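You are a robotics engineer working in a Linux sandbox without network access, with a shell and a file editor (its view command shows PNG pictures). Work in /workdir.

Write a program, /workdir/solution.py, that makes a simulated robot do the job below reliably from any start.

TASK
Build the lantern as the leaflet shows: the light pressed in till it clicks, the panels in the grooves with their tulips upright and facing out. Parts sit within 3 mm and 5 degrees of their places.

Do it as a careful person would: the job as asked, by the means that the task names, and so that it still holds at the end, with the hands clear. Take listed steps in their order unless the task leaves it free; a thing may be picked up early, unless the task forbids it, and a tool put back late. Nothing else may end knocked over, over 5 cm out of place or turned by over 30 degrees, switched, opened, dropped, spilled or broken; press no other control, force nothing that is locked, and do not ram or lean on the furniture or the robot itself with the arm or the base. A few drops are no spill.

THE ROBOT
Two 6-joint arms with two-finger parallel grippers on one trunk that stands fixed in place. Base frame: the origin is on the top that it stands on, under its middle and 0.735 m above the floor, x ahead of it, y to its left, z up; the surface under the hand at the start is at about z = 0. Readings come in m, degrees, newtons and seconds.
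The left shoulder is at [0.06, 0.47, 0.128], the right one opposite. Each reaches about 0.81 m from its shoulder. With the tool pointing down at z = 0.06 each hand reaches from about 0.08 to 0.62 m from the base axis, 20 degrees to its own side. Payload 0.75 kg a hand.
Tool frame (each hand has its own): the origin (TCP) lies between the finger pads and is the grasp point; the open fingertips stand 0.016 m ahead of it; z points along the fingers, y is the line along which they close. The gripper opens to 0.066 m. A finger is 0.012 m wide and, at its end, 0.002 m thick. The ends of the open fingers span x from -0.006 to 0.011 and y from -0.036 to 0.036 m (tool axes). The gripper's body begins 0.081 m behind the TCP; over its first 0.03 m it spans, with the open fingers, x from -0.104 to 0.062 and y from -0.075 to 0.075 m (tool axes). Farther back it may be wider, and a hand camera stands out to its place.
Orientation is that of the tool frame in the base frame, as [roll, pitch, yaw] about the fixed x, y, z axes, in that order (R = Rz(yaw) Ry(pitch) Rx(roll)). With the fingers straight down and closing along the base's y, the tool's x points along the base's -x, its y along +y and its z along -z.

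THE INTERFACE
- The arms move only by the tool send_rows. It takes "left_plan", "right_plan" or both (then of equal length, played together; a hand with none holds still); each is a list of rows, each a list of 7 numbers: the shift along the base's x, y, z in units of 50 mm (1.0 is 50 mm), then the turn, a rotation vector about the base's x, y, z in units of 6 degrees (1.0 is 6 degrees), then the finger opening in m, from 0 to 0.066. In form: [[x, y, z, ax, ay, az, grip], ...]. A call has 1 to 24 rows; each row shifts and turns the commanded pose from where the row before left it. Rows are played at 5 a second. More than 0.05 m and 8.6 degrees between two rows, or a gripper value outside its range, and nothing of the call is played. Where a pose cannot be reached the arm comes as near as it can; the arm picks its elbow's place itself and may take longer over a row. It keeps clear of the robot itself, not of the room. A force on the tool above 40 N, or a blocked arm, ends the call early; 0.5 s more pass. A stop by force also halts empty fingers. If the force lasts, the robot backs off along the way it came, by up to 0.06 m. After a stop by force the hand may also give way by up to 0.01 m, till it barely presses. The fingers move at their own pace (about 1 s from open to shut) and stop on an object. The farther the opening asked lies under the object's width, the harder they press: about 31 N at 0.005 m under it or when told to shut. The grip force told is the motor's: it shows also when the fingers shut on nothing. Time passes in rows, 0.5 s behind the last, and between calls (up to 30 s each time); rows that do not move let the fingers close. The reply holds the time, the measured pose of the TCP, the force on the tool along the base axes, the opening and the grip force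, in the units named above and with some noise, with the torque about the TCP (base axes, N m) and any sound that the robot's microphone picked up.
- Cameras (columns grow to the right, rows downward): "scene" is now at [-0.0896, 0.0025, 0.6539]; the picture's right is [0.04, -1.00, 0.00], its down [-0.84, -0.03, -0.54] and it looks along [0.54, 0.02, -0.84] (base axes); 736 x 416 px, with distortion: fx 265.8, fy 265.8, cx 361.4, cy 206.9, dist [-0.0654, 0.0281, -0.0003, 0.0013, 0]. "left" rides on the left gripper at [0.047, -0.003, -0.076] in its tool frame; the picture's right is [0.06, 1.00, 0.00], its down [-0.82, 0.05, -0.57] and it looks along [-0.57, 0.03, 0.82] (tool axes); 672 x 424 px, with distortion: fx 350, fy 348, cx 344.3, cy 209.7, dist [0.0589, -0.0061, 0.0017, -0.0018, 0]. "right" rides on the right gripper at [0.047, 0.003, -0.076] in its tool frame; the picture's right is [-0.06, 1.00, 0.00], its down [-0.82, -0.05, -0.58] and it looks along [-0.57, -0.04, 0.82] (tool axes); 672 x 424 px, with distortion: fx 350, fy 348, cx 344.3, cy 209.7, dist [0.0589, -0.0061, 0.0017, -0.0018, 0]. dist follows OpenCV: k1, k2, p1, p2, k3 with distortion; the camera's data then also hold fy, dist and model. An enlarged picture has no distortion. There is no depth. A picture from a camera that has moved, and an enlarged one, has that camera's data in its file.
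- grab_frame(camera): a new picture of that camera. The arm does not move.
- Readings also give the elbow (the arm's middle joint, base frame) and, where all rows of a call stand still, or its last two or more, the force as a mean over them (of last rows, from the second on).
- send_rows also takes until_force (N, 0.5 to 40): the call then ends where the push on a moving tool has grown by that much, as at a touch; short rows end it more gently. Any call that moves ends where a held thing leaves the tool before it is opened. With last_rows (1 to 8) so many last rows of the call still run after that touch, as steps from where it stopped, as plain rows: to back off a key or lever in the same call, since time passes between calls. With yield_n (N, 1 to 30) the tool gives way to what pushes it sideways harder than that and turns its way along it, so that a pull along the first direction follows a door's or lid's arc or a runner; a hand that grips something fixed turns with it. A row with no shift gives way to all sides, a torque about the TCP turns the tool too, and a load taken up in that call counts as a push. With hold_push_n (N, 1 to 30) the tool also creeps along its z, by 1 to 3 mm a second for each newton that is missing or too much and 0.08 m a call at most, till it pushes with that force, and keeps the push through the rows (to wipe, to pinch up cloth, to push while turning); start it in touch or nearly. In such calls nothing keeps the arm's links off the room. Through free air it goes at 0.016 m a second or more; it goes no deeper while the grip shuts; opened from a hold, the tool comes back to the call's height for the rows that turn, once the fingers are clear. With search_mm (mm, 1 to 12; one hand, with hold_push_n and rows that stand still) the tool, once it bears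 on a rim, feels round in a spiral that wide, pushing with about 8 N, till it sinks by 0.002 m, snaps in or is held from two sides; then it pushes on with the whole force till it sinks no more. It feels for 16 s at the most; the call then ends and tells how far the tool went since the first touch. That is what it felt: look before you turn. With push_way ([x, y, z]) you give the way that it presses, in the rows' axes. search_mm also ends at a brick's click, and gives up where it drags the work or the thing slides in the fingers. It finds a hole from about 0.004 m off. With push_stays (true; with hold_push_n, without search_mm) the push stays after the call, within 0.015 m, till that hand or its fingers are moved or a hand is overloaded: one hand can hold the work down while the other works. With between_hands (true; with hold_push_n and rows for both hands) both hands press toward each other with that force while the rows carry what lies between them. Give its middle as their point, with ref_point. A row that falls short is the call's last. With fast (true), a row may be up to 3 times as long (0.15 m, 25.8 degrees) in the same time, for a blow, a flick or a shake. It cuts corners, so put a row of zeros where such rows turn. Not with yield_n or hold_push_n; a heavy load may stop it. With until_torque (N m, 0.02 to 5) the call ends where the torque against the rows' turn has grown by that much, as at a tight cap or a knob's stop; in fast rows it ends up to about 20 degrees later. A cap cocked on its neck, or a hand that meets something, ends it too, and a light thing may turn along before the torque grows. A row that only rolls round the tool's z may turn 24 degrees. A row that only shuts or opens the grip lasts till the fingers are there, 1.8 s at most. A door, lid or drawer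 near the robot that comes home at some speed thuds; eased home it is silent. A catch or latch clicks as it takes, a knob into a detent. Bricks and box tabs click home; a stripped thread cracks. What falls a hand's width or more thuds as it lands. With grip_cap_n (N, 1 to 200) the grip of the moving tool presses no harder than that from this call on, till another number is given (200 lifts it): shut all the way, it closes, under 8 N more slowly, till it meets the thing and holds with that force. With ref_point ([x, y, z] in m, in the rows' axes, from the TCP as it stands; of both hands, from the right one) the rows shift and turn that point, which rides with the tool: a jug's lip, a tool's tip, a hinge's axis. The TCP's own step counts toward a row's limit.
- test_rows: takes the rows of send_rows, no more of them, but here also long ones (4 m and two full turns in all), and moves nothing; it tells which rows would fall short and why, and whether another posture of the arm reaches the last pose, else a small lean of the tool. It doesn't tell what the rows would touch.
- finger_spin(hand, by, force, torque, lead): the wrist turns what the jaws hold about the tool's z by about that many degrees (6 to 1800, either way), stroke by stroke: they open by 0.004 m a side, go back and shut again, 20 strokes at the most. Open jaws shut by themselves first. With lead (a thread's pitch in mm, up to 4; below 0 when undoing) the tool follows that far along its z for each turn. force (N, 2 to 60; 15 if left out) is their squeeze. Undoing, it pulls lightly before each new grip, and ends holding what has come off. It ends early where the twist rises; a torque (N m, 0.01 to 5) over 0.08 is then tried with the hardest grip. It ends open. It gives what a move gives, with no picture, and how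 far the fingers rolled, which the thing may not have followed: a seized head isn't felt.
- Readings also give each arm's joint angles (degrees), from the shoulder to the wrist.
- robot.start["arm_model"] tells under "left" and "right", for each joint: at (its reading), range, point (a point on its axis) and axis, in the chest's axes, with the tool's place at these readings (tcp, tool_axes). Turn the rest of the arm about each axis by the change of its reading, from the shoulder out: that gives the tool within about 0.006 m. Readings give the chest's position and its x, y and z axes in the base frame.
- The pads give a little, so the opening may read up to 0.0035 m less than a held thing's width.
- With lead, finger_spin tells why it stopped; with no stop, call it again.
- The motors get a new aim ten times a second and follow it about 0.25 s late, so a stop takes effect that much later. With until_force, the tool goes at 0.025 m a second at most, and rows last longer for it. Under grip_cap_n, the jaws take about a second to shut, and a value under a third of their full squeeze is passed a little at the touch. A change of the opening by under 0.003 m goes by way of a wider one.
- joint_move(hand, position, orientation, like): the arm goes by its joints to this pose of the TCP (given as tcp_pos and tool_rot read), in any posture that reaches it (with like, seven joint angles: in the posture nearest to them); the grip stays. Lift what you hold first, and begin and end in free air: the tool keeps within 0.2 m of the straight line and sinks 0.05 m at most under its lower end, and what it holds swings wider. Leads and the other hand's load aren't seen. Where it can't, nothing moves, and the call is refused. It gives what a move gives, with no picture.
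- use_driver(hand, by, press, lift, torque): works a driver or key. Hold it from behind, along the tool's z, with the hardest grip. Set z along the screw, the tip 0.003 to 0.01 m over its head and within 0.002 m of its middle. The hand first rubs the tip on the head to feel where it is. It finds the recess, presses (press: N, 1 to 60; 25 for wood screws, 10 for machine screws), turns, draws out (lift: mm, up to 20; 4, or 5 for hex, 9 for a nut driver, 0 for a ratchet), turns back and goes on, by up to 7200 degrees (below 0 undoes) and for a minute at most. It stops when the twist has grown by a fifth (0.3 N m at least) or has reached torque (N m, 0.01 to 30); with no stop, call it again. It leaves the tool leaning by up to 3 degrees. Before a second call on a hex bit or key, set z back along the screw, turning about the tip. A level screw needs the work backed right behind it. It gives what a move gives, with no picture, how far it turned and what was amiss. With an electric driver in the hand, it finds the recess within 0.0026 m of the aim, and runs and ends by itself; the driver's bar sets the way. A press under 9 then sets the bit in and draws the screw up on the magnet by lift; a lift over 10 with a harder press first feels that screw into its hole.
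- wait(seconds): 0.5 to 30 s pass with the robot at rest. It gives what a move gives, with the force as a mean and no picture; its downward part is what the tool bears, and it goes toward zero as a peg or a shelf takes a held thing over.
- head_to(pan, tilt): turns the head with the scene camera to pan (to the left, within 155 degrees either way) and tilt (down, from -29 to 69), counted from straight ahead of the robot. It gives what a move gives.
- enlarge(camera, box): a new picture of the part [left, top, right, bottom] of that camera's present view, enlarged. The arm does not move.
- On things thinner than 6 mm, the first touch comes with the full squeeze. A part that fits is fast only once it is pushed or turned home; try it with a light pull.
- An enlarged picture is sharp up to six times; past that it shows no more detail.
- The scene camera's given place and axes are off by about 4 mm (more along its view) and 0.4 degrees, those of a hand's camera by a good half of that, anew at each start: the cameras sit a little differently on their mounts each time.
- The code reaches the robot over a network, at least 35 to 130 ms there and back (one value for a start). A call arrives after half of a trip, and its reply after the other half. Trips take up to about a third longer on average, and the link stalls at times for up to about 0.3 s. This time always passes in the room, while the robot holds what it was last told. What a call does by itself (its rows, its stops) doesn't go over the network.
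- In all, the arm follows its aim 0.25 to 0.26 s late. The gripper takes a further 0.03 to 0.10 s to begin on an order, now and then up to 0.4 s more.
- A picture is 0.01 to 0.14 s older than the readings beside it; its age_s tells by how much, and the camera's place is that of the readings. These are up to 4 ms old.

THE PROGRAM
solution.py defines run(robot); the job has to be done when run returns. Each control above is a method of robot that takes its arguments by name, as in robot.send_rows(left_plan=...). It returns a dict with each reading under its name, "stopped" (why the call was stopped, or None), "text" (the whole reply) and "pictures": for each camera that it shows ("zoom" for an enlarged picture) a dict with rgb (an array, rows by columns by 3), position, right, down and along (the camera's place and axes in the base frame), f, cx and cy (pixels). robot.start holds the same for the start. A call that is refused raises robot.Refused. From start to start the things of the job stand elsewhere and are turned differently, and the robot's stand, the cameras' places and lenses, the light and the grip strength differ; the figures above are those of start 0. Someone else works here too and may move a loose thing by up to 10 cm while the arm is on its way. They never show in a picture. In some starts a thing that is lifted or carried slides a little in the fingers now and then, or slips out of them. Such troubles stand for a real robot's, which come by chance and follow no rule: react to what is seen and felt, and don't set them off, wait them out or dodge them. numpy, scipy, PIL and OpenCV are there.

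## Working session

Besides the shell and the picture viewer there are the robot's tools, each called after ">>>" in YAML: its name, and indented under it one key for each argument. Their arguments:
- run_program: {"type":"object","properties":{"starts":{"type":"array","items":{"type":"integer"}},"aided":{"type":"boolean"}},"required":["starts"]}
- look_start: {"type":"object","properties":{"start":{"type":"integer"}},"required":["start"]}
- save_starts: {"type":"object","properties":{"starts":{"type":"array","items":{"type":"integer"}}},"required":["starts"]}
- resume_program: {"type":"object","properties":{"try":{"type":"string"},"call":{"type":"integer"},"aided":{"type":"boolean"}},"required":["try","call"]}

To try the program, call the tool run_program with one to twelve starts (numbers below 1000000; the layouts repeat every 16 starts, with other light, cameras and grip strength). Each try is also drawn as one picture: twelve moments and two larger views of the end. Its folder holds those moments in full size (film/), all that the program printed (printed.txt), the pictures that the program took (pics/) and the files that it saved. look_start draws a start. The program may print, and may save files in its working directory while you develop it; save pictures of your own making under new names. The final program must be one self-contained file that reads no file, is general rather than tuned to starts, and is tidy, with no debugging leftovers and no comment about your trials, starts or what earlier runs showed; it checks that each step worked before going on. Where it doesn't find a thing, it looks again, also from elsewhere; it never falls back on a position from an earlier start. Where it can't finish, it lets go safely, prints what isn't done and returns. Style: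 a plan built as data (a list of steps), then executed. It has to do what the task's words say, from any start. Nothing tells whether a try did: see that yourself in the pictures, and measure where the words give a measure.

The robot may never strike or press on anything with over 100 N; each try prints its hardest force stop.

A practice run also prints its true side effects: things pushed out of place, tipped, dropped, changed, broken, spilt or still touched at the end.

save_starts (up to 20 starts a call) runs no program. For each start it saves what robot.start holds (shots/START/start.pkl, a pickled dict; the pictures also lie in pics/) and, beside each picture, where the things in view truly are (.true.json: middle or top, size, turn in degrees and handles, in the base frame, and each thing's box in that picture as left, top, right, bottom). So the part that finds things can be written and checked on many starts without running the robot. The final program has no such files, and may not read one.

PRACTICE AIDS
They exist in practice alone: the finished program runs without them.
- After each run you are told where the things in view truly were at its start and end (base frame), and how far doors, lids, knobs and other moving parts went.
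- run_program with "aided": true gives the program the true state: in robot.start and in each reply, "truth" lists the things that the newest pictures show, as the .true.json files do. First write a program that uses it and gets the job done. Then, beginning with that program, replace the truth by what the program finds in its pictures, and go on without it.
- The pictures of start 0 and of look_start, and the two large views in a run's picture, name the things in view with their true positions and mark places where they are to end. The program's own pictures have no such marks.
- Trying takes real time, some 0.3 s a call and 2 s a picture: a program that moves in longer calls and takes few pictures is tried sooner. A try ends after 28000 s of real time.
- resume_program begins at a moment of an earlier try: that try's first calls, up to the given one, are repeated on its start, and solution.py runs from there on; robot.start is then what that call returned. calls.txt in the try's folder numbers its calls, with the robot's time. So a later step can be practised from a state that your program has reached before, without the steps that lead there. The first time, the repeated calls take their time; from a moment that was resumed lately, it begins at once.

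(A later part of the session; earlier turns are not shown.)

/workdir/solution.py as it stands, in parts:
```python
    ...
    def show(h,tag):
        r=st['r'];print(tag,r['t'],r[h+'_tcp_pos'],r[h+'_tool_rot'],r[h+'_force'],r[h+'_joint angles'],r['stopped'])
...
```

View /workdir/pics/m.png

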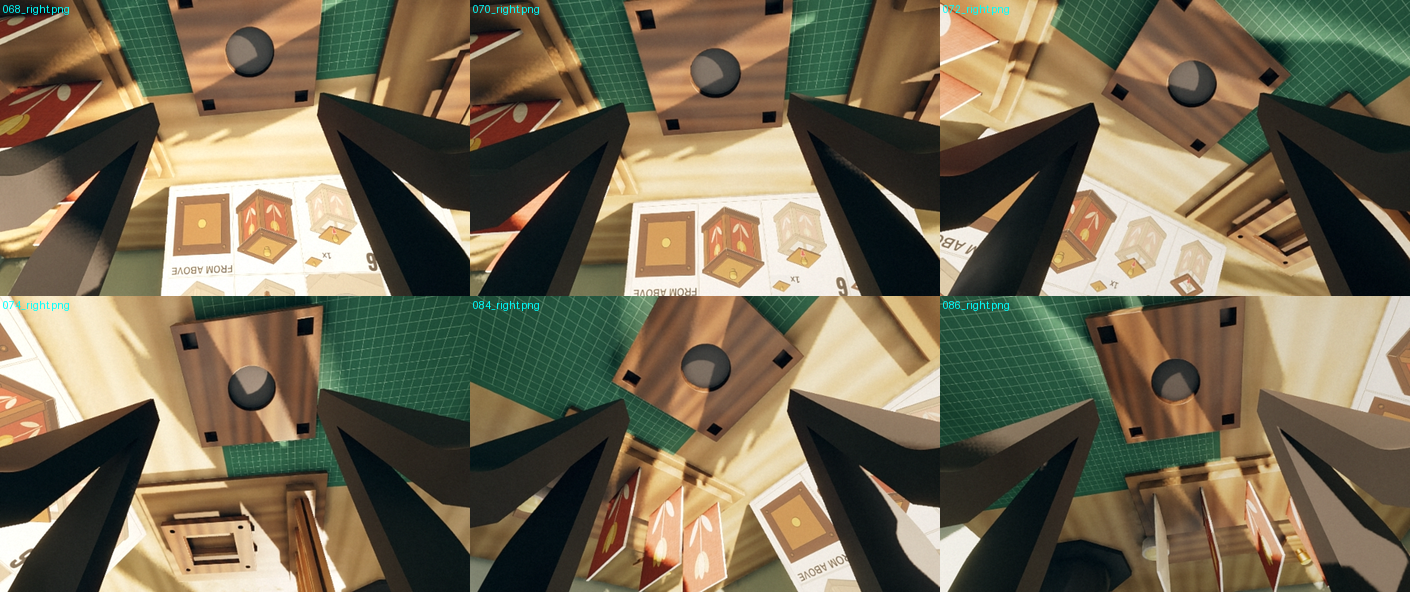

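```bash
mkdir -p /workdir/src; cd /workdir; cat > src/a_core.py <<'EOF'
import itertools

import cv2
import numpy as np
from scipy.spatial.transform import Rotation

MM = 0.001
UP = np.array([0.0, 0.0, 1.0])


# ---------------------------------------------------------------- geometry
def unit(v):
    v = np.asarray(v, float)
    return v / np.maximum(np.linalg.norm(v, axis=-1, keepdims=True), 1e-12)


def norm(v):
    return float(np.linalg.norm(v))


def wrap(angle, period=360.0):
    return (angle + period / 2) % period - period / 2


def turn(vector):
    """Rotation matrix of a rotation vector in degrees."""
    return cv2.Rodrigues(np.radians(np.asarray(vector, float)))[0]


def turn_of(matrix):
    """Rotation vector, in degrees, of a rotation matrix."""
    return Rotation.from_matrix(matrix[:3, :3]).as_rotvec(degrees=True)


def pose(position=(0, 0, 0), rotation=None, yaw=0.0):
    result = np.eye(4)
    result[:3, :3] = turn([0, 0, yaw]) if rotation is None else rotation
    result[:3, 3] = position
    return result


def inverse(a):
    return pose(-a[:3, :3].T @ a[:3, 3], a[:3, :3].T)


def apply(a, points):
    return np.asarray(points, float) @ a[:3, :3].T + a[:3, 3]


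def shifted(a, shift):
    return pose(a[:3, 3] + shift, a[:3, :3])


def raised(a, height):
    return shifted(a, UP * height)


def nudged(a, step):
    """The pose shifted by step[:3] (mm) and turned about its own origin by step[3:] (degrees)."""
    return pose(a[:3, 3] + np.asarray(step[:3]) * MM, turn(step[3:]) @ a[:3, :3])


def gap(a, b):
    """The step that nudges pose a into pose b."""
    return np.r_[(b[:3, 3] - a[:3, 3]) / MM, turn_of(b[:3, :3] @ a[:3, :3].T)]


def yaw_of(a):
    return float(np.degrees(np.arctan2(a[1, 0] - a[0, 1], a[0, 0] + a[1, 1])))


def tilt_of(a):
    return float(np.degrees(np.arccos(np.clip(a[2, 2], -1, 1))))


EOF
cat > src/b_view.py <<'EOF'
# ---------------------------------------------------------------- pictures
class View:
    """A picture with its camera; `place` is the camera's pose (x right, y down, z along the view)."""
    BINS = 12

    def __init__(self, picture):
        self.rgb = np.ascontiguousarray(picture["rgb"])
        self.height, self.width = self.rgb.shape[:2]
        axes = np.column_stack([picture[key] for key in ("right", "down", "along")])
        self.told = pose(picture["position"], Rotation.from_matrix(axes).as_matrix())
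        self.place = self.told
        self.focal = np.array([picture["f"], picture.get("fy", picture["f"])], float)
        self.centre = np.array([picture["cx"], picture["cy"]], float)
        self.dist = np.array(picture.get("dist", np.zeros(5)), float)
        self.blockers = []
        self._tone = None
        self._edges = {}

    def project(self, points):
        """Pixels and depths of points of the room."""
        local = (np.asarray(points, float) - self.place[:3, 3]) @ self.place[:3, :3]
        depth = local[..., 2]
        x = np.clip(local[..., 0] / np.maximum(depth, 1e-3), -2.5, 2.5)
        y = np.clip(local[..., 1] / np.maximum(depth, 1e-3), -2.5, 2.5)
        k1, k2, p1, p2, k3 = self.dist
        r = x * x + y * y
        scale = 1 + r * (k1 + r * (k2 + r * k3))
        bent = np.stack([x * scale + 2 * p1 * x * y + p2 * (r + 2 * x * x),
                         y * scale + p1 * (r + 2 * y * y) + 2 * p2 * x * y], -1)
        return bent * self.focal + self.centre, depth

    def rays(self, pixels):
        flat = ((np.asarray(pixels, float) - self.centre) / self.focal).reshape(-1, 1, 2)
        flat = cv2.undistortPoints(flat, np.eye(3), self.dist).reshape(-1, 2)
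        ways = np.c_[flat, np.ones(len(flat))] @ self.place[:3, :3].T
        return unit(ways).reshape(np.shape(pixels)[:-1] + (3,))

    def on_level(self, pixels, z):
        """Where the rays of these pixels meet the level z."""
        ways = self.rays(pixels)
        return self.place[:3, 3] + ways * (z - self.place[2, 3]) / np.minimum(ways[..., 2:], -1e-3)

    def shows(self, pixels, margin=2):
        return ((pixels >= margin) & (pixels < np.array([self.width, self.height]) - 1 - margin)).all(-1)

    def sample(self, image, pixels):
        grid = np.asarray(pixels, np.float32).reshape(len(pixels), -1, 2)
        values = cv2.remap(image, grid, None, cv2.INTER_LINEAR, borderMode=cv2.BORDER_REPLICATE)
        return values.reshape(np.shape(pixels)[:-1] + image.shape[2:])

    @property
    def tone(self):
        """Log brightness and two log colour ratios: edges look alike in sun and shade."""
        if self._tone is None:
            log = np.log(cv2.GaussianBlur(self.rgb.astype(np.float32), (0, 0), 0.8) + 25.0)
            red, green, blue = cv2.split(log)
            self._tone = cv2.merge([(red + green + blue) / 3, 1.5 * (red - green), (red + green) / 2 - blue])
        return self._tone

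    def edge_maps(self, slack):
        """For each direction of an edge's normal, how clearly such an edge lies within slack pixels (0 to 1)."""
        if slack not in self._edges:
            gx = cv2.Sobel(self.tone, cv2.CV_32F, 1, 0, scale=0.125)
            gy = cv2.Sobel(self.tone, cv2.CV_32F, 0, 1, scale=0.125)
            xx, xy, yy = (gx * gx).sum(2), (gx * gy).sum(2), (gy * gy).sum(2)
            strength = np.sqrt(np.hypot(xx - yy, 2 * xy))
            angle = 0.5 * np.arctan2(2 * xy, xx - yy)
            floor = max(0.02, 3.5 * float(np.median(strength)))
            clear = strength ** 2 / (strength ** 2 + floor ** 2)
            clear *= np.clip(1.6 * (1.15 - cv2.blur(strength, (9, 9)) / (strength + 1e-4)), 0, 1)
            disc = cv2.getStructuringElement(cv2.MORPH_ELLIPSE, (2 * slack + 1,) * 2)
            maps = []
            for k in range(self.BINS):
                off = wrap(angle - k * np.pi / self.BINS, np.pi)
                layer = (clear * np.exp(-(off / 0.3) ** 4)).astype(np.float32)
                maps.append(cv2.GaussianBlur(cv2.dilate(layer, disc), (0, 0), 0.5 + 0.4 * slack))
            self._edges[slack] = np.array(maps)
        return self._edges[slack]


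# ---------------------------------------------------------------- shapes and how they are matched to pictures
class Shape:
    """A rigid thing as its edges (straight or round about z) and the boxes that hide what is behind it; mm."""

    def __init__(self):
        self.lines, self.rings, self.barrels, self.solids = [], [], [], []

    def line(self, a, b):
        self.lines.append(np.array([a, b], float) * MM)

    def outline(self, corners, z):
        for a, b in zip(corners, corners[1:] + corners[:1]):
            self.line((*a, z), (*b, z))

    def prism(self, corners, low, high):
        self.outline(corners, low)
        self.outline(corners, high)
        for corner in corners:
            self.line((*corner, low), (*corner, high))

    def solid(self, low, high):
        self.solids.append(np.array([low, high], float) * MM)

    def box(self, low, high):
        self.prism([(low[0], low[1]), (high[0], low[1]), (high[0], high[1]), (low[0], high[1])], low[2], high[2])
        self.solid(low, high)

    def ring(self, x, y, z, radius):
        self.rings.append(np.array([x, y, z, radius], float) * MM)

    def barrel(self, x, y, low, high, radius):
        self.barrels.append(np.array([x, y, low, high, radius], float) * MM)
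        for a, b in ((0.7, 0.7), (0.92, 0.38), (0.38, 0.92)):
            self.solid((x - a * radius, y - b * radius, low), (x + a * radius, y + b * radius, high))

    def edge_points(self, eye, step):
        """Points along the edges as seen from eye (in the shape's axes), their directions and edge numbers."""
        lines = list(self.lines)
        for x, y, low, high, radius in self.barrels:
            away = eye[:2] - (x, y)
            spread = np.arccos(min(1.0, radius / max(norm(away), 1e-6)))
            for angle in np.arctan2(away[1], away[0]) + np.array([-spread, spread]):
                foot = (x + radius * np.cos(angle), y + radius * np.sin(angle))
                lines.append(np.array([(*foot, low), (*foot, high)]))
        points, ways = [], []
        for a, b in lines:
            count = int(np.clip(norm(b - a) / step, 1, 40))
            points.append(a + (b - a) * ((np.arange(count) + 0.5) / count)[:, None])
            ways.append(np.tile(unit(b - a), (count, 1)))
        for x, y, z, radius in self.rings:
            angles = np.linspace(0, 2 * np.pi, 4 * int(np.clip(np.pi * radius / 2 / step, 2, 16)), endpoint=False)
            for part in np.split(angles, 4):
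                points.append(np.c_[x + radius * np.cos(part), y + radius * np.sin(part), np.full(len(part), z)])
                ways.append(np.c_[-np.sin(part), np.cos(part), np.zeros(len(part))])
        numbers = np.repeat(np.arange(len(points)), [len(p) for p in points])
        return np.vstack(points), np.vstack(ways), numbers


def square(half, x=0.0, y=0.0):
    return [(x - half, y - half), (x + half, y - half), (x + half, y + half), (x - half, y + half)]


def hidden(points, eye, shape, where):
    """Which of the points the shape hides from the eye."""
    if not shape.solids or not len(points):
        return np.zeros(len(points), bool)
    back = inverse(where)
    start = apply(back, points)[:, None]
    way = apply(back, eye) - start
    way[np.abs(way) < 1e-9] = 1e-9
    solids = np.array(shape.solids)
    a, b = (solids[:, 0] + 5e-5 - start) / way, (solids[:, 1] - 5e-5 - start) / way
    enter, leave = np.minimum(a, b).max(2), np.maximum(a, b).min(2)
    return ((enter < leave) & (leave > 0) & (enter < 1)).any(1)


class Trace:
    """The edge points of a shape that a view should show."""

    def __init__(self, view, shape, where, others=(), spacing=6.0, margin=3):
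        eye = view.place[:3, 3]
        step = spacing * norm(where[:3, 3] - eye) / view.focal[0]
        points, ways, numbers = shape.edge_points(apply(inverse(where), eye), step)
        world = apply(where, points)
        pixels, depth = view.project(world)
        across = np.linalg.norm(np.cross(unit(world - eye), ways @ where[:3, :3].T), axis=1)
        keep = view.shows(pixels, margin) & (depth > 0.01) & (across > 0.15)
        for other, at in [(shape, where), *others, *view.blockers]:
            keep[keep] = ~hidden(world[keep], eye, other, at)
        self.view, self.points, self.ways, self.numbers = view, points[keep], ways[keep], numbers[keep]

    def __len__(self):
        return len(self.points)

    def pixels(self, where):
        return self.view.project(apply(where, self.points))[0]

    def normals(self, where):
        along = unit(self.view.project(apply(where, self.points + 1e-4 * self.ways))[0] - self.pixels(where))
        return np.c_[-along[:, 1], along[:, 0]]

    def bins(self, where):
        normals = self.normals(where)
        return np.round(np.arctan2(normals[:, 1], normals[:, 0]) / np.pi * View.BINS).astype(int) % View.BINS

    def sweep(self, where, reach, slack):
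        """The match for every shift in the picture of up to reach pixels."""
        maps = self.view.edge_maps(slack)
        size = 2 * reach + 1
        total = np.zeros((size, size), np.float32)
        for (u, v), k in zip(np.round(self.pixels(where)).astype(int) - reach, self.bins(where)):
            left, top = max(0, -u), max(0, -v)
            right, bottom = min(size, self.view.width - u), min(size, self.view.height - v)
            if left < right and top < bottom:
                total[top:bottom, left:right] += maps[k, v + top:v + bottom, u + left:u + right]
        return total / max(len(self), 1)

    def feel(self, where, reach):
        """Looks across each edge point: sets the offsets (pixels) and clearness of the edges found there."""
        view = self.view
        self.origin, self.normal = self.pixels(where), self.normals(where)
        along = np.c_[self.normal[:, 1], -self.normal[:, 0]]
        offsets = np.arange(-reach - 2, reach + 3, dtype=float)
        base = self.origin[:, None] + self.normal[:, None] * offsets[None, :, None]
        profile = sum(view.sample(view.tone, base + side * along[:, None]) for side in (-1.5, 0, 1.5)) / 3
        slope = np.linalg.norm(profile[:, 2:] - profile[:, :-2], axis=2) / 2
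        before, here, after = slope[:, :-2], slope[:, 1:-1], slope[:, 2:]
        peak = (here > before) & (here >= after)
        self.offsets = offsets[2:-2] + np.where(peak, 0.5 * (after - before) / (2 * here - before - after + 1e-9), 0)
        self.clear = np.where(peak, here ** 2 / (here ** 2 + 0.022 ** 2), 0)

    def residuals(self, where, sigma):
        """For each point: how far the likeliest edge lies from it (pixels), and how much it counts."""
        moved = ((self.pixels(where) - self.origin) * self.normal).sum(1)
        off = self.offsets - moved[:, None]
        likely = self.clear * np.exp(-0.5 * (off / sigma) ** 2)
        best = likely.argmax(1)
        rows = np.arange(len(best))
        return off[rows, best], likely[rows, best]


class Match:
    """A pose fitted to pictures: its score (0 to 1) in all and by view, and its covariance (mm, degrees)."""

    def __init__(self, where, scores, counts, covariance):
        self.where, self.scores, self.counts, self.covariance = where, scores, counts, covariance
        self.score = float(np.dot(scores, counts) / max(sum(counts), 12))
        self.spread = np.sqrt(np.diag(covariance))


def refine(views, shape, start, doubt, others=(), prior=None, sigmas=(4.0, 2.0, 1.2, 0.9)):
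    """Fits the shape's edges to the views; doubt is how far (mm, degrees) it may lie from the prior."""
    prior = start if prior is None else prior
    doubt = np.asarray(doubt, float)
    pull = np.diag(1 / doubt ** 2) if doubt.ndim == 1 else np.linalg.inv(doubt)
    where, information, traces = start, pull, []
    for round_, sigma in enumerate(sigmas):
        if round_ % 2 == 0:
            traces = [Trace(view, shape, where, others) for view in views]
        seen = [trace for trace in traces if len(trace)]
        slopes = []
        for trace in seen:
            trace.feel(where, int(2.5 * sigma) + 1)
            slopes.append(np.column_stack([((trace.pixels(nudged(where, step)) - trace.origin) * trace.normal).sum(1)
                                           for step in 0.01 * np.eye(6)]) / 0.01)
        for _ in range(3):
            information, push = pull.copy(), pull @ gap(where, prior)
            for trace, slope in zip(seen, slopes):
                off, weight = trace.residuals(where, sigma)
                weight = weight / sigma ** 2 / np.sqrt(np.bincount(trace.numbers)[trace.numbers])
                information += slope.T @ (slope * weight[:, None])
                push += slope.T @ (off * weight)
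            where = nudged(where, np.linalg.solve(information, push))
    scores = [float(trace.residuals(where, 1.5)[1].mean()) if len(trace) else 0.0 for trace in traces]
    return Match(where, scores, [len(trace) for trace in traces], np.linalg.inv(information))


EOF
cat > dev.py <<'EOF'
import glob,json,pickle,sys,time
from PIL import Image
for _f in sorted(glob.glob('/workdir/src/[a-y]_*.py')): exec(compile(open(_f).read(),_f,'exec'))
np.set_printoptions(precision=2,suppress=True,linewidth=200)
def load(path):
    path=path.replace('.png','')
    d=json.load(open(path+'.json'));d['rgb']=np.array(Image.open(path+'.png').convert('RGB'));return View(d)
def draw(view,items,others=(),scale=2,col=(0,255,255)):
    im=cv2.resize(view.rgb,None,fx=scale,fy=scale,interpolation=cv2.INTER_CUBIC)
    for sh,w in items:
        t=Trace(view,sh,w,[o for o in list(items)+list(others) if o[1] is not w],spacing=4)
        for p in t.pixels(w): cv2.circle(im,tuple(np.round((p+0.5)*scale-0.5).astype(int)),1 if scale>1.2 else 0,col,-1)
    return im
def save(ims,cols=2,name='/workdir/pics/m.png',scale=1):
    if isinstance(ims,np.ndarray): ims=[ims];cols=1
    h=max(i.shape[0] for i in ims);w=max(i.shape[1] for i in ims)
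    o=np.zeros((h*((len(ims)+cols-1)//cols),w*cols,3),np.uint8)
    for k,i in enumerate(ims): o[(k//cols)*h:(k//cols)*h+i.shape[0],(k%cols)*w:(k%cols)*w+i.shape[1]]=i
    if scale!=1:o=cv2.resize(o,None,fx=scale,fy=scale,interpolation=cv2.INTER_AREA)
    Image.fromarray(o).save(name)
def fit_params(make,p0,views,wheres,doubts,pd,others=(),sig=(3,2,1.2,0.9,0.9)):
    """joint fit of shape parameters and one pose for each group of views"""
    p=np.array(p0,float);wheres=list(wheres);pri=list(wheres);n=len(p)
    for s in sig:
      for it in range(2):
        N=n+6*len(wheres);H=np.zeros((N,N));g=np.zeros(N)
        H[:n,:n]=np.diag(1/np.array(pd,float)**2);g[:n]=H[:n,:n]@(np.array(p0)-p)
        for i,(vs,w) in enumerate(zip(views,wheres)):
            sl=slice(n+6*i,n+6*i+6);P=np.diag(1/np.array(doubts,float)**2);H[sl,sl]+=P;g[sl]+=P@gap(w,pri[i])
            for v in vs:
                sh=make(*p);t=Trace(v,sh,w,others,spacing=3);t.feel(w,int(2.5*s)+1);off,wt=t.residuals(w,s)
                J=np.zeros((len(t),N))
                for k in range(6): J[:,n+6*i+k]=((t.pixels(nudged(w,np.eye(6)[k]*.01))-t.origin)*t.normal).sum(1)/.01
                eye=apply(inverse(w),v.place[:3,3]);step=3*norm(w[:3,3]-v.place[:3,3])/v.focal[0]
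                allp=sh.edge_points(eye,step)[0]
                idx=[np.argmin(((allp-q)**2).sum(1)) for q in t.points]
                for k in range(n):
                    q=p.copy();q[k]+=1e-5;a=make(*q).edge_points(eye,step)[0]
                    if len(a)==len(allp): J[:,k]=((v.project(apply(w,a[idx]))[0]-t.origin)*t.normal).sum(1)/1e-5
                wt=wt/s**2/np.sqrt(np.bincount(t.numbers)[t.numbers])
                H+=J.T@(J*wt[:,None]);g+=J.T@(off*wt)
        d=np.linalg.solve(H,g);p+=d[:n];wheres=[nudged(w,d[n+6*i:n+6*i+6]) for i,w in enumerate(wheres)]
    return p,np.sqrt(np.diag(np.linalg.inv(H)))[:n],wheres
EOF
cat > t1.py <<'EOF'
from dev import *
def plinth(off=55,hh=7.2,r=25.5,depth=12):
    s=Shape();s.box((-70,-70,-28),(70,70,0))
    for x,y in square(off): s.outline(square(hh,x,y),0)
    s.ring(0,0,0,r)
    return s
P=pose([0.316,-0.075,0.028])
v=load('runs/002_start0/pics/015_zoom.png')
def coarse(v,sh,P,rolls,reach):
    best=None
    for roll in rolls:
      for dz in (-0.008,0,0.008):
        v.place=v.told@pose([0,0,dz],yaw=roll)
        t=Trace(v,sh,P,margin=-30);S=t.sweep(P,reach,2);j=np.unravel_index(S.argmax(),S.shape)
        if best is None or S.max()>best[0]: best=(S.max(),v.place,np.array(j[::-1])-reach)
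    v.place=best[1];c=v.project(P[:3,3])[0];a,b=v.rays(c+best[2]),v.rays(c)
    R=turn(np.degrees(np.cross(a,b)))
    v.place=pose(v.place[:3,3],R@v.place[:3,:3]);return best[0]
print(coarse(v,plinth(),P,[0],40))
m=refine([v],plinth(),P,[10,10,10,1,1,1]);print(m.score,gap(P,m.where),m.spread)
views=[[v]];ws=[m.where]
log=pickle.load(open('runs/003_start0/log.pkl','rb'))
for h,r,p in log:
    v=View(p);c=coarse(v,plinth(),P,np.arange(-8,8.1,2),70)
    m=refine([v],plinth(),P,[20,20,20,5,5,5],sigmas=(6,4,2,1.2,.9,.9))
    cam=P@inverse(m.where)@v.place
    tool=pose(r[h+'_tcp_pos'],Rotation.from_euler('xyz',r[h+'_tool_rot'],degrees=True).as_matrix())
    true=cam@inverse(v.told)@tool
    print(h[0],'%.2f %.2f'%(c,m.score),np.delete(r[h+'_joint angles'],2),gap(tool,true))
    if m.score>0.5: views.append([v]);ws.append(m.where)
p,e,ws=fit_params(plinth,[55,7.2,25.5],views,ws,[20,20,20,5,5,5],[3,3,3]);print(p,e)
print(fit_params(plinth,[55,7.2,25.5],views[:1],ws[:1],[20,20,20,5,5,5],[3,3,3])[:2])
EOF
time python3 t1.py
```

```text
0.87208456
0.8876006543607226 [-1.73  0.07  2.44 -0.24  0.38 -0.08] [0.42 0.1  0.65 0.18 0.16 0.07]
r 0.54 0.94 [60.9 18.5 66.7 -0.2 95.1 60.7] [ 0.39  4.5  -4.26 -1.64 -4.38 -3.64]
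r 0.55 0.92 [62.4 18.5 71.3  0.  90.8 62. ] [ 1.58  4.22 -3.81 -1.54 -4.18 -3.42]
r 0.71 0.92 [58.4 12.2 79.2  1.2 88.9 13.8] [ 2.5   3.31 -3.1  -2.   -3.36 -3.34]
r 0.75 0.93 [ 52.6  13.7  76.4   1.6  90.6 -37.1] [ 2.08  0.9  -2.35 -2.42 -3.08 -3.35]
r 0.72 0.92 [ 50.6  21.3  66.1   1.1  92.9 -84.7] [ 3.85 -0.69 -3.95 -2.12 -2.48 -3.53]
r 0.70 0.88 [ 53.3  15.4  75.9  -1.   89.8 -37.2] [ 2.03  0.8  -1.92 -2.11 -3.27 -3.21]
r 0.51 0.89 [63.2 18.1 70.1 -1.9 93.8 63.2] [ 1.74  4.56 -3.57 -1.51 -4.37 -3.49]
r 0.72 0.91 [ 63.3  26.3  58.2  -1.1  95.9 108. ] [ 1.66  3.63 -2.95 -1.26 -4.36 -3.46]
r 0.76 0.91 [ 61.1  35.1  43.6  -0.9 101.7 150.3] [ 2.37  3.69 -1.86 -1.5  -4.03 -4.08]
r 0.76 0.86 [ 57.9  37.2  39.6  -1.  103.6 173.2] [ 3.31  2.51 -1.17 -1.55 -3.67 -4.31]
r 0.73 0.91 [ 59.3  35.7  44.    0.6 101.3 152.4] [ 2.64  3.43 -2.31 -1.62 -4.01 -4.05]
r 0.66 0.89 [61.4 18.8 69.   2.2 94.2 61.6] [ 1.96  4.58 -3.45 -1.96 -3.89 -3.64]
l 0.68 0.76 [ 66.8  48.9  15.9  -0.3 115.4  66.6] [-3.33 -2.94  2.22 -1.07  1.26  0.1 ]
l 0.63 0.76 [ 66.8  49.5  15.3  -0.6 115.8  67.5] [-2.88 -2.22  1.53 -1.2   1.33  0.16]
l 0.60 0.77 [ 66.8  49.7  16.4  -0.6 114.6  68.8] [-2.8  -2.34  1.68 -1.    1.43  0.18]
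l 0.58 0.78 [ 66.8  50.4  13.8  -0.6 116.4  70.3] [-2.18 -3.1   1.72 -1.25  1.28  0.22]
l 0.59 0.78 [ 66.8  50.8  13.   -0.6 116.6  71.2] [-2.46 -3.54  1.81 -1.13  1.26  0.2 ]
l 0.59 0.78 [ 66.8  50.8  13.   -0.6 116.6  71.3] [-2.42 -3.24  1.73 -1.23  1.28  0.23]
l 0.72 0.75 [ 66.9  51.9  13.9  -0.6 115.5  64.6] [-2.26 -2.96  2.38 -0.98  1.49  0.16]
l 0.73 0.78 [ 66.8  50.9  14.5   0.1 115.5  53.2] [-2.33 -1.46  1.98 -1.35  1.48  0.02]
l 0.75 0.83 [ 66.2  51.2  14.4   0.3 115.2  45.6] [-2.45 -1.55  1.91 -1.36  1.42  0.09]
l 0.76 0.90 [ 65.4  51.3  13.3   0.7 116.   33.1] [-2.5  -2.05 -0.3  -0.95  1.38  0.17]
l 0.73 0.92 [ 65.4  51.5  12.6   0.7 115.9  34.2] [-2.35 -2.58  1.94 -1.36  1.13  0.09]
[54.91  6.82 25.2 ] [0.03 0.02 0.04]
(array([54.94,  6.93, 25.27]), array([0.09, 0.07, 0.12]))
real	0m16.312s
user	0m19.526s
sys	0m0.880s
```

```bash
cd /workdir; cat > src/d_chain.py <<'EOF'
# ---------------------------------------------------------------- the arms
class Chain:
    """The kinematics of one arm, in its six moving joints (degrees)."""

    def __init__(self, model, chest):
        self.moving = [k for k, (low, high) in enumerate(model["range"]) if high > low]
        self.at, self.range = np.array(model["at"])[self.moving], np.array(model["range"])[self.moving]
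        self.points = np.array(model["point"])[self.moving] + chest
        self.axes = unit(np.array(model["axis"])[self.moving])
        self.tool = pose(np.array(model["tcp"]) + chest, Rotation.from_matrix(np.array(model["tool_axes"]).T).as_matrix())
        self.shoulder = self.points[1]

    def links(self, joints):
        """The tool's pose, and a point and the direction of each joint's axis."""
        moved, points, axes = np.eye(4), [], []
        for point, axis, angle in zip(self.points, self.axes, joints - self.at):
            points.append(moved[:3, :3] @ point + moved[:3, 3])
            axes.append(moved[:3, :3] @ axis)
            rotation = turn(axis * angle)
            moved = moved @ pose(point - rotation @ point, rotation)
        return moved @ self.tool, np.array(points), np.array(axes)

    def forward(self, joints):
        return self.links(joints)[0]

    def jacobian(self, joints):
        """The tool's pose, and its step (mm, degrees) for a degree of each joint."""
        tool, points, axes = self.links(joints)
        return tool, np.vstack([np.cross(axes, tool[:3, 3] - points).T * np.radians(1) / MM, axes.T])

    def solve(self, target, near):
        """The joints close to `near` that put the tool at the target, or None."""
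        joints = np.array(near, float)
        scale = np.array([1, 1, 1, 4, 4, 4])
        for _ in range(40):
            tool, slope = self.jacobian(joints)
            miss, slope = gap(tool, target) * scale, slope * scale[:, None]
            if norm(miss) < 0.01:
                return joints
            step = np.linalg.solve(slope.T @ slope + 1e-3 * np.eye(6), slope.T @ miss)
            joints += step * min(1.0, 20 / np.abs(step).max())
        return None


EOF
cat > t2.py <<'EOF'
from dev import *
st=pickle.load(open('shots/0/start.pkl','rb'))
C={h:Chain(st['arm_model'][h],np.array([0,0,0.128])) for h in('left','right')}
log=pickle.load(open('runs/003_start0/log.pkl','rb'))
for h,r,p in log[:14]:
    tool=pose(r[h+'_tcp_pos'],Rotation.from_euler('xyz',r[h+'_tool_rot'],degrees=True).as_matrix())
    print(gap(tool,C[h].forward(np.delete(r[h+'_joint angles'],2))))
for h in C:
    t,p,a=C[h].links(np.zeros(6));print(h,'\n',t[:3,:3],t[:3,3]*1000,'\n',np.c_[p*1000,a])
EOF
python3 t2.py
cat > build.sh <<'EOF'
#!/bin/bash
cd /workdir; cat src/[a-y]_*.py "${1:-src/z_main.py}" > solution.py; python3 -c "import ast;ast.parse(open('solution.py').read())"
EOF
chmod +x build.sh
cat > e1.py <<'EOF'
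import pickle
def run(robot):
    np.set_printoptions(precision=2,suppress=True,linewidth=200)
    h='right';r=robot.start
    C=Chain(r['arm_model'][h],np.array([0,0,0.128]))
    Q=lambda r:np.delete(r[h+'_joint angles'],2)
    S={'q':Q(r)};log=[]
    def play(qs,tag):
        rows=[];a=C.forward(S['q'])
        for q in qs:
            b=C.forward(q);g=gap(a,b);rows.append([*(g[:3]/50),*(g[3:]/6),0.066]);a=b
        S['q']=qs[-1];r=robot.send_rows(right_plan=rows)
        print(tag,r['t'],qs[-1]-Q(r),gap(b,C.forward(Q(r)))[:3],r[h+'_force'],r['stopped'] or '')
        log.append((tag,qs[-1],{k:v for k,v in r.items() if k!='pictures'}));return r
    def lin(q,n): return [S['q']+(q-S['q'])*(k+1)/n for k in range(n)]
    q0=S['q'].copy()
    for s in (1,-1,1,-1):
        play(lin(q0+s*2,8),'slow%d'%s)
    for s in (1,-1):
        play(lin(q0+s*2,1),'fast%d'%s)
    for j in range(6):
        for s in (1,-1):
            q=q0.copy();q[j]+=2*s;play(lin(q,4),'j%d %d'%(j,s))
    rng=np.random.default_rng(0)
    for name,amp,hold,n in (('d1',1.0,1,20),('d2',1.0,2,11),('d3',0.6,2,11),('d4',1.6,1,22)):
        for k in range(4):
            q=q0+rng.normal(size=6)*1.5
            play(lin(q,3),'  mv')
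            a=amp*np.array([1,0.7,1,1,1,0.5]) *np.array([1,1,-1,1,1,1])
            qs=[q+a*(-1)**i*(1-i/n) for i in range(n) for _ in range(hold)]+[q]
            play(qs,name)
    pickle.dump(log,open('log.pkl','wb'))
EOF
./build.sh e1.py
```

```text
[-0.2  -0.3   0.05 -0.06  0.02  0.03]
[-0.27  0.13  0.2   0.07 -0.07  0.05]
[ 0.32  0.08  0.59  0.11  0.01 -0.07]
[ 0.33 -0.21  0.27  0.05 -0.01 -0.05]
[ 0.27  0.01  0.26  0.01 -0.14 -0.  ]
[0.3  0.23 0.11 0.06 0.06 0.06]
[-0.26  0.18 -0.35 -0.04 -0.05 -0.02]
[-0.33 -0.05 -0.61 -0.11 -0.05  0.04]
[-0.14  0.12 -0.45 -0.03  0.03 -0.03]
[-0.03 -0.   -0.27 -0.02  0.09  0.01]
[-0.22  0.27  0.09  0.04 -0.02  0.07]
[-0.14  0.23  0.02 -0.02 -0.07 -0.04]
[-0.04  0.19 -0.29  0.09 -0.02 -0.03]
[-0.   -0.21 -0.16 -0.04 -0.02 -0.  ]
left 
 [[ 1.  0. -0.]
 [-0.  1.  0.]
 [ 0. -0.  1.]] [119.52 470.02 927.86] 
 [[ 60.   470.    80.     0.     0.    -1.  ]
 [ 60.   470.   128.     0.     1.     0.  ]
 [119.49 469.97 428.07   0.     1.     0.  ]
 [119.57 469.98 628.06   0.    -0.    -1.  ]
 [119.51 469.95 728.1    0.     1.    -0.  ]
 [119.53 470.06 832.83   0.    -0.    -1.  ]]
right 
 [[ 1. -0. -0.]
 [ 0.  1.  0.]
 [ 0. -0.  1.]] [ 119.45 -470.    927.82] 
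 [[  60.   -470.     80.      0.      0.      1.  ]
 [  60.   -470.    128.     -0.      1.      0.  ]
 [ 119.55 -470.02  428.06   -0.      1.     -0.  ]
 [ 119.59 -469.99  628.01    0.      0.      1.  ]
 [ 119.52 -469.98  728.08    0.      1.     -0.  ]
 [ 119.51 -469.97  832.9    -0.      0.      1.  ]]
```

>>> run_program:
  starts: [0]
  aided: true

```text
start 0: the program crashed; ended at 9 s after 5 calls; force stops 0; side effects: none; picture: runs/004_start0/film.png
truly, at the start (base frame, m): lantern plinth middle [0.316, -0.075, 0.014], turned -90.0 degrees; grooved post middle [0.261, 0.301, 0.089], turned 0.0 degrees; tulip panel middle [0.264, -0.295, 0.073], turned -90.0 degrees; grooved post middle [0.261, 0.237, 0.089], turned 0.0 degrees; tulip panel middle [0.334, -0.295, 0.073], turned -90.0 degrees; grooved post middle [0.261, 0.173, 0.089], turned -180.0 degrees; tulip panel middle [0.404, -0.295, 0.073], turned -90.0 degrees; grooved post middle [0.261, 0.109, 0.089], turned -90.0 degrees; tulip panel middle [0.474, -0.295, 0.073], turned -90.0 degrees; top frame middle [0.411, 0.205, 0.026], turned -90.0 degrees; lantern lid middle [0.515, -0.477, 0.027], turned -18.0 degrees; puck light middle [0.235, -0.401, 0.023], turned 140.0 degrees; post board middle [0.366, 0.205, 0.013], turned -90.0 degrees; panel board middle [0.366, -0.355, 0.013], turned -90.0 degrees; lantern leaflet middle [0.629, -0.024, 0.133], turned -89.0 degrees
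truly, at the end (base frame, m): lantern plinth middle [0.316, -0.075, 0.014], turned -90.0 degrees; grooved post middle [0.261, 0.301, 0.089], turned 0.0 degrees; tulip panel middle [0.264, -0.295, 0.073], turned -90.0 degrees; grooved post middle [0.261, 0.237, 0.089], turned 0.0 degrees; tulip panel middle [0.334, -0.295, 0.073], turned -90.0 degrees; grooved post middle [0.261, 0.173, 0.089], turned -180.0 degrees; tulip panel middle [0.404, -0.295, 0.073], turned -90.0 degrees; grooved post middle [0.261, 0.109, 0.089], turned -90.0 degrees; tulip panel middle [0.474, -0.295, 0.073], turned -90.0 degrees; top frame middle [0.411, 0.205, 0.026], turned -90.0 degrees; lantern lid middle [0.515, -0.477, 0.027], turned -18.0 degrees; puck light middle [0.235, -0.401, 0.023], turned 140.0 degrees; post board middle [0.366, 0.205, 0.013], turned -90.0 degrees; panel board middle [0.366, -0.355, 0.013], turned -90.0 degrees; lantern leaflet middle [0.629, -0.024, 0.133], turned -89.0 degrees
slow1 2.2 [ 0.2  0.5  0.2  0.1 -0.1  0. ] [ 0.77 -1.75  4.35] [-1.7, -2.7, 0.1] 
slow-1 4.4 [-0.1 -0.8 -0.6 -0.3  0.   0. ] [-0.53  2.   -8.79] [0.1, 1.1, -3.3] 
slow1 6.6 [0.3 0.4 0.1 0.2 0.  0.3] [ 1.76 -2.12  3.15] [-1.1, -1.9, 0.5] 
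slow-1 8.8 [-0.2 -0.7 -0.5 -0.1 -0.2 -0.2] [-1.05  1.44 -7.59] [-0.3, 0.4, -3.7] 
Traceback (most recent call last):
  File "solution.py", line 396, in run
    play(lin(q0+s*2,1),'fast%d'%s)
    ~~~~^^^^^^^^^^^^^^^^^^^^^^^^^^
  File "solution.py", line 388, in play
    S['q']=qs[-1];r=robot.send_rows(right_plan=rows)
                    ~~~~~~~~~~~~~~~^^^^^^^^^^^^^^^^^
Refused: row 1 steps farther than a row can; nothing moved
```

```bash
cd /workdir; grep -v '  mv' runs/004_start0/printed.txt | head -22
```

```text
slow1 2.2 [ 0.2  0.5  0.2  0.1 -0.1  0. ] [ 0.77 -1.75  4.35] [-1.7, -2.7, 0.1] 
slow-1 4.4 [-0.1 -0.8 -0.6 -0.3  0.   0. ] [-0.53  2.   -8.79] [0.1, 1.1, -3.3] 
slow1 6.6 [0.3 0.4 0.1 0.2 0.  0.3] [ 1.76 -2.12  3.15] [-1.1, -1.9, 0.5] 
slow-1 8.8 [-0.2 -0.7 -0.5 -0.1 -0.2 -0.2] [-1.05  1.44 -7.59] [-0.3, 0.4, -3.7] 
Traceback (most recent call last):
  File "solution.py", line 396, in run
    play(lin(q0+s*2,1),'fast%d'%s)
    ~~~~^^^^^^^^^^^^^^^^^^^^^^^^^^
  File "solution.py", line 388, in play
    S['q']=qs[-1];r=robot.send_rows(right_plan=rows)
                    ~~~~~~~~~~~~~~~^^^^^^^^^^^^^^^^^
Refused: row 1 steps farther than a row can; nothing moved
```

```bash
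cd /workdir; sed -i "s/play(lin(q0+s\*2,1),'fast%d'%s)/play(lin(q0+s*2,2),'fast%d'%s)/" e1.py; sed -i "s/print(tag,r\['t'\]/P(tag,r['t']/; s/^def run(robot):/def P(*a): print(*a,file=open('out.txt','a'))\ndef run(robot):/" e1.py; ./build.sh e1.py
```

```text
(no output)
```

>>> run_program:
  starts: [0]
  aided: true

```text
start 0: the program ran to its end; ended at 128 s after 50 calls; force stops 0; side effects: none; picture: runs/005_start0/film.png
truly, at the start (base frame, m): lantern plinth middle [0.316, -0.075, 0.014], turned -90.0 degrees; grooved post middle [0.261, 0.301, 0.089], turned 0.0 degrees; tulip panel middle [0.264, -0.295, 0.073], turned -90.0 degrees; grooved post middle [0.261, 0.237, 0.089], turned 0.0 degrees; tulip panel middle [0.334, -0.295, 0.073], turned -90.0 degrees; grooved post middle [0.261, 0.173, 0.089], turned -180.0 degrees; tulip panel middle [0.404, -0.295, 0.073], turned -90.0 degrees; grooved post middle [0.261, 0.109, 0.089], turned -90.0 degrees; tulip panel middle [0.474, -0.295, 0.073], turned -90.0 degrees; top frame middle [0.411, 0.205, 0.026], turned -90.0 degrees; lantern lid middle [0.515, -0.477, 0.027], turned -18.0 degrees; puck light middle [0.235, -0.401, 0.023], turned 140.0 degrees; post board middle [0.366, 0.205, 0.013], turned -90.0 degrees; panel board middle [0.366, -0.355, 0.013], turned -90.0 degrees; lantern leaflet middle [0.629, -0.024, 0.133], turned -89.0 degrees
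truly, at the end (base frame, m): lantern plinth middle [0.316, -0.075, 0.014], turned -90.0 degrees; grooved post middle [0.261, 0.301, 0.089], turned 0.0 degrees; tulip panel middle [0.264, -0.295, 0.073], turned -90.0 degrees; grooved post middle [0.261, 0.237, 0.089], turned 0.0 degrees; tulip panel middle [0.334, -0.295, 0.073], turned -90.0 degrees; grooved post middle [0.261, 0.173, 0.089], turned -180.0 degrees; tulip panel middle [0.404, -0.295, 0.073], turned -90.0 degrees; grooved post middle [0.261, 0.109, 0.089], turned -90.0 degrees; tulip panel middle [0.474, -0.295, 0.073], turned -90.0 degrees; top frame middle [0.411, 0.205, 0.026], turned -90.0 degrees; lantern lid middle [0.515, -0.477, 0.027], turned -18.0 degrees; puck light middle [0.235, -0.401, 0.023], turned 140.0 degrees; post board middle [0.366, 0.205, 0.013], turned -90.0 degrees; panel board middle [0.366, -0.355, 0.013], turned -90.0 degrees; lantern leaflet middle [0.629, -0.024, 0.133], turned -89.0 degrees
```

```bash
cd /workdir; grep -v '  mv' runs/005_start0/out.txt | tail -n +5
```

```text
fast1 9.7 [0.2 0.4 0.4 0.3 0.2 0.3] [ 2.41 -0.74  4.49] [1.3, -0.3, 2.2] 
fast-1 10.7 [-0.4 -1.2  0.2  0.  -0.5 -0.3] [-0.57  3.59 -7.45] [0.2, 1.4, -3.4] 
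j0 1 12.1 [0.3 0.5 0.4 0.  0.  0.3] [ 1.39 -1.57  5.46] [1.3, 1.4, 2.4] 
j0 -1 13.5 [-0.3  0.4  0.3 -0.1  0.2  0.1] [-1.57  1.85  4.26] [-0.2, 1.4, 4.3] 
j1 1 14.8 [0.2 0.5 0.  0.1 0.3 0.1] [ 1.23 -1.23  3.43] [-0.6, -1.4, 0.3] 
j1 -1 16.2 [ 0.2 -0.7  0.1  0.   0.   0.1] [ 2.45  0.82 -4.24] [3.8, 3.9, 1.3] 
j2 1 17.6 [0.2 0.6 0.2 0.  0.2 0.1] [ 0.86 -1.09  5.03] [0.9, 0.2, 2.6] 
j2 -1 19.0 [ 0.2  0.2 -0.4 -0.1  0.   0. ] [-0.12 -1.78 -0.66] [-4.5, -5.7, -4.7] 
j3 1 20.4 [0.2 0.2 0.3 0.4 0.  0. ] [ 2.23 -1.58  2.85] [2.9, 2.3, 3.3] 
j3 -1 21.7 [ 0.2  0.2  0.1 -0.2  0.2  0. ] [ 0.79 -0.15  1.85] [1.9, 1.3, 2.6] 
j4 1 23.1 [0.1 0.2 0.1 0.1 0.1 0. ] [ 0.81 -0.6   1.82] [-1.5, -2.9, -1.5] 
j4 -1 24.5 [ 0.1  0.2  0.1 -0.1 -0.3  0. ] [-0.58 -1.25  1.9 ] [-2.1, -1.7, -0.7] 
j5 1 25.9 [0.1 0.1 0.1 0.  0.  0.3] [ 0.51 -0.46  1.19] [-3.5, -5.2, -3.7] 
j5 -1 27.3 [ 0.1  0.1  0.1 -0.1  0.1 -0.4] [0.47 0.03 1.19] [0.4, 1.4, 3.2] 
d1 33.2 [-0.01 -0.1   0.06  0.06  0.3   0.04] [ 1.    1.03 -0.39] [2.1, 1.8, 2.5] 
d1 39.2 [ 0.16 -0.08  0.04  0.   -0.13  0.06] [ 0.76 -0.81 -0.33] [-5.0, -5.3, -3.9] 
d1 45.2 [ 0.01 -0.53  0.13 -0.2  -0.12  0.03] [ 0.51  1.4  -3.03] [1.6, 2.4, 0.5] 
d1 51.1 [ 0.02 -0.14  0.01  0.15  0.    0.03] [ 0.72 -0.12 -0.94] [-0.8, -0.5, -1.2] 
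d2 57.5 [-0.04 -0.36  0.38  0.02 -0.59 -0.07] [-0.32  0.02 -0.54] [-3.0, -3.7, -4.8] 
d2 63.9 [-0.01 -0.51  0.26  0.01 -0.08 -0.17] [ 1.08  1.33 -2.2 ] [2.7, 3.9, 1.8] 
d2 70.2 [ 0.02 -0.19 -0.22  0.24  0.21 -0.03] [ 1.16 -0.11 -2.53] [0.7, 1.7, -0.1] 
d2 76.6 [-0.08 -0.03  0.1   0.03  0.19 -0.06] [0.23 1.04 0.23] [2.5, 2.3, 3.9] 
d3 83.0 [ 0.    0.07  0.04 -0.01  0.19 -0.12] [0.34 0.49 0.64] [-1.6, -2.2, -0.9] 
d3 89.3 [ 0.17 -0.51 -0.06  0.14 -0.08  0.01] [ 1.81 -0.47 -3.83] [2.5, 3.7, 1.4] 
d3 95.7 [ 0.05 -0.35  0.21  0.06 -0.01  0.01] [ 1.29  0.76 -1.32] [1.7, 2.7, 0.7] 
d3 102.1 [ 0.08  0.28 -0.25 -0.11  0.08  0.13] [-0.51 -0.93  0.67] [-1.6, -2.6, -1.2] 
d4 108.4 [ 0.01 -0.43  0.03  0.02 -0.19 -0.1 ] [ 0.37  0.31 -2.7 ] [0.2, -0.7, -1.8] 
d4 114.8 [-0.03 -0.4   0.08 -0.05 -0.37 -0.04] [-0.39  0.1  -2.28] [0.3, -1.2, -0.7] 
d4 121.2 [ 0.08 -0.45 -0.13  0.04 -0.23  0.03] [ 0.52 -0.51 -3.77] [-3.0, -3.9, -5.0] 
d4 127.5 [ 0.07 -0.04 -0.25 -0.    0.07  0.15] [ 0.17 -0.53 -1.52] [3.3, 2.5, 0.9] 
```

```bash
cd /workdir; cat > e1.py <<'EOF'
import pickle
def P(*a): print(*a,file=open('out.txt','a'))
def run(robot):
    np.set_printoptions(precision=2,suppress=True,linewidth=200)
    h='right';r=robot.start
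    C=Chain(r['arm_model'][h],np.array([0,0,0.128]))
    def Q(r):
        q=np.delete(r[h+'_joint angles'],2).astype(float)
        tool,J=C.jacobian(q);_,pts,ax=C.links(q)
        T=pose(r[h+'_tcp_pos'],Rotation.from_euler('xyz',r[h+'_tool_rot'],degrees=True).as_matrix())
        E=np.cross(ax,pts[2]-pts).T*np.radians(1)/MM;E[:,2:]=0
        w=np.r_[[10]*3,[20]*3]
        A=np.vstack([J*w[:,None],E*10,np.eye(6)*25]);b=np.r_[gap(tool,T)*w,(r[h+'_elbow']-pts[2])/MM*10,np.zeros(6)]
        d=np.linalg.lstsq(A,b,rcond=None)[0]
        return q+d,(b-A@d)
    S={'q':C.at.copy()};log=[];q0=S['q'].copy()
    def play(qs,tag):
        rows=[];a=C.forward(S['q'])
        for q in qs:
            b=C.forward(q);g=gap(a,b);rows.append([*(g[:3]/50),*(g[3:]/6),0.066]);a=b
        S['q']=qs[-1];r=robot.send_rows(right_plan=rows)
        P(tag,'%.2f'%(qs[-1]-q0)[0],Q(r)[0]-q0,'%.1f'%norm(Q(r)[1]))
        log.append((tag,qs[-1],Q(r),{k:v for k,v in r.items() if k!='pictures'}));return r
    def lin(q,n): return [S['q']+(q-S['q'])*(k+1)/n for k in range(n)]
    for a in np.arange(0,1.11,.1): play(lin(q0+a,1),'u')
    for k in range(3):
        r=robot.wait(seconds=3);P('wait',Q(r)[0]-q0)
    for a in np.arange(1,-1.01,-.1): play(lin(q0+a,1),'d')
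    for k in range(3):
        r=robot.wait(seconds=3);P('wait',Q(r)[0]-q0)
    P(np.std([l[2][1] for l in log],0),np.mean([l[2][1] for l in log],0))
    pickle.dump(log,open('log.pkl','wb'))
EOF
./build.sh e1.py
```

```text
(no output)
```

>>> run_program:
  starts: [0]
  aided: true

```text
start 0: the program ran to its end; ended at 47 s after 39 calls; force stops 0; side effects: none; picture: runs/006_start0/film.png
truly, at the start (base frame, m): lantern plinth middle [0.316, -0.075, 0.014], turned -90.0 degrees; grooved post middle [0.261, 0.301, 0.089], turned 0.0 degrees; tulip panel middle [0.264, -0.295, 0.073], turned -90.0 degrees; grooved post middle [0.261, 0.237, 0.089], turned 0.0 degrees; tulip panel middle [0.334, -0.295, 0.073], turned -90.0 degrees; grooved post middle [0.261, 0.173, 0.089], turned -180.0 degrees; tulip panel middle [0.404, -0.295, 0.073], turned -90.0 degrees; grooved post middle [0.261, 0.109, 0.089], turned -90.0 degrees; tulip panel middle [0.474, -0.295, 0.073], turned -90.0 degrees; top frame middle [0.411, 0.205, 0.026], turned -90.0 degrees; lantern lid middle [0.515, -0.477, 0.027], turned -18.0 degrees; puck light middle [0.235, -0.401, 0.023], turned 140.0 degrees; post board middle [0.366, 0.205, 0.013], turned -90.0 degrees; panel board middle [0.366, -0.355, 0.013], turned -90.0 degrees; lantern leaflet middle [0.629, -0.024, 0.133], turned -89.0 degrees
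truly, at the end (base frame, m): lantern plinth middle [0.316, -0.075, 0.014], turned -90.0 degrees; grooved post middle [0.261, 0.301, 0.089], turned 0.0 degrees; tulip panel middle [0.264, -0.295, 0.073], turned -90.0 degrees; grooved post middle [0.261, 0.237, 0.089], turned 0.0 degrees; tulip panel middle [0.334, -0.295, 0.073], turned -90.0 degrees; grooved post middle [0.261, 0.173, 0.089], turned -180.0 degrees; tulip panel middle [0.404, -0.295, 0.073], turned -90.0 degrees; grooved post middle [0.261, 0.109, 0.089], turned -90.0 degrees; tulip panel middle [0.474, -0.295, 0.073], turned -90.0 degrees; top frame middle [0.411, 0.205, 0.026], turned -90.0 degrees; lantern lid middle [0.515, -0.477, 0.027], turned -18.0 degrees; puck light middle [0.235, -0.401, 0.023], turned 140.0 degrees; post board middle [0.366, 0.205, 0.013], turned -90.0 degrees; panel board middle [0.366, -0.355, 0.013], turned -90.0 degrees; lantern leaflet middle [0.629, -0.024, 0.133], turned -89.0 degrees
```

```bash
cd /workdir; cat runs/006_start0/out.txt
```

```text
u 0.00 [-0.05 -0.01  0.01  0.03  0.02 -0.03] 6.1
u 0.10 [-0.04  0.   -0.01  0.21 -0.02 -0.05] 6.4
u 0.20 [-0.04  0.01  0.01  0.22  0.09 -0.05] 6.4
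u 0.30 [ 0.    0.    0.14  0.23 -0.06  0.03] 7.1
u 0.40 [ 0.1  -0.06  0.41  0.49  0.29  0.15] 4.7
u 0.50 [ 0.17 -0.06  0.41  0.47  0.25  0.24] 5.3
u 0.60 [0.28 0.21 0.44 0.51 0.51 0.34] 5.0
u 0.70 [0.5  0.27 0.35 0.5  0.57 0.54] 4.6
u 0.80 [0.58 0.32 0.73 0.77 0.69 0.55] 3.1
u 0.90 [0.67 0.35 0.86 0.73 0.63 0.65] 4.9
u 1.00 [0.72 0.71 0.88 0.97 1.03 0.64] 3.5
u 1.10 [0.99 0.68 0.9  0.88 1.   0.86] 5.3
wait [1.   0.7  0.95 0.91 0.99 0.86]
wait [1.01 0.78 0.95 0.94 1.04 0.87]
wait [1.02 0.85 0.95 1.   1.06 0.87]
d 1.00 [1.06 0.85 0.96 0.96 1.15 0.89] 4.6
d 0.90 [1.02 0.86 0.93 1.   0.97 0.88] 4.1
d 0.80 [1.03 0.86 0.93 0.97 0.99 0.88] 4.2
d 0.70 [1.03 0.87 0.91 0.57 0.86 0.85] 3.7
d 0.60 [0.85 0.78 0.96 0.73 0.6  0.67] 3.3
d 0.50 [0.83 0.79 0.93 0.71 0.47 0.66] 3.0
d 0.40 [0.73 0.78 0.73 0.69 0.57 0.56] 2.5
d 0.30 [0.62 0.79 0.65 0.24 0.38 0.36] 4.0
d 0.20 [0.6  0.77 0.26 0.19 0.62 0.35] 3.9
d 0.10 [0.38 0.85 0.14 0.29 0.34 0.36] 4.5
d 0.00 [ 0.37  0.76  0.14 -0.16  0.19  0.26] 6.9
d -0.10 [0.23 0.73 0.14 0.01 0.17 0.26] 7.8
d -0.20 [ 0.19  0.49  0.17 -0.07 -0.12  0.18] 5.3
d -0.30 [ 0.12  0.47 -0.06 -0.1  -0.22  0.05] 4.2
d -0.40 [-0.24  0.35 -0.22 -0.1  -0.23 -0.24] 4.2
d -0.50 [-0.27  0.34 -0.42 -0.42 -0.19 -0.24] 3.4
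d -0.60 [-0.35  0.27 -0.61 -0.44 -0.46 -0.33] 4.0
d -0.70 [-0.46  0.19 -0.61 -0.4  -0.3  -0.37] 5.3
d -0.80 [-0.59  0.01 -0.63 -0.66 -0.7  -0.53] 8.9
d -0.90 [-0.64 -0.12 -0.63 -0.75 -0.84 -0.65] 4.5
d -1.00 [-0.8  -0.29 -0.71 -0.71 -0.99 -0.77] 4.9
wait [-0.75 -0.39 -0.73 -0.84 -0.97 -0.76]
wait [-0.77 -0.4  -0.9  -0.81 -0.97 -0.79]
wait [-0.85 -0.49 -0.91 -0.78 -0.96 -0.82]
[0.8  0.87 0.66 0.66 0.79 0.45 2.63 2.24 2.27 0.77 0.96 1.02 0.69 0.95 0.36] [-0.08  0.08 -0.19  0.02 -0.28  0.15  0.57 -0.63  0.23  0.18 -0.   -0.24 -0.02  0.17  0.12]
```

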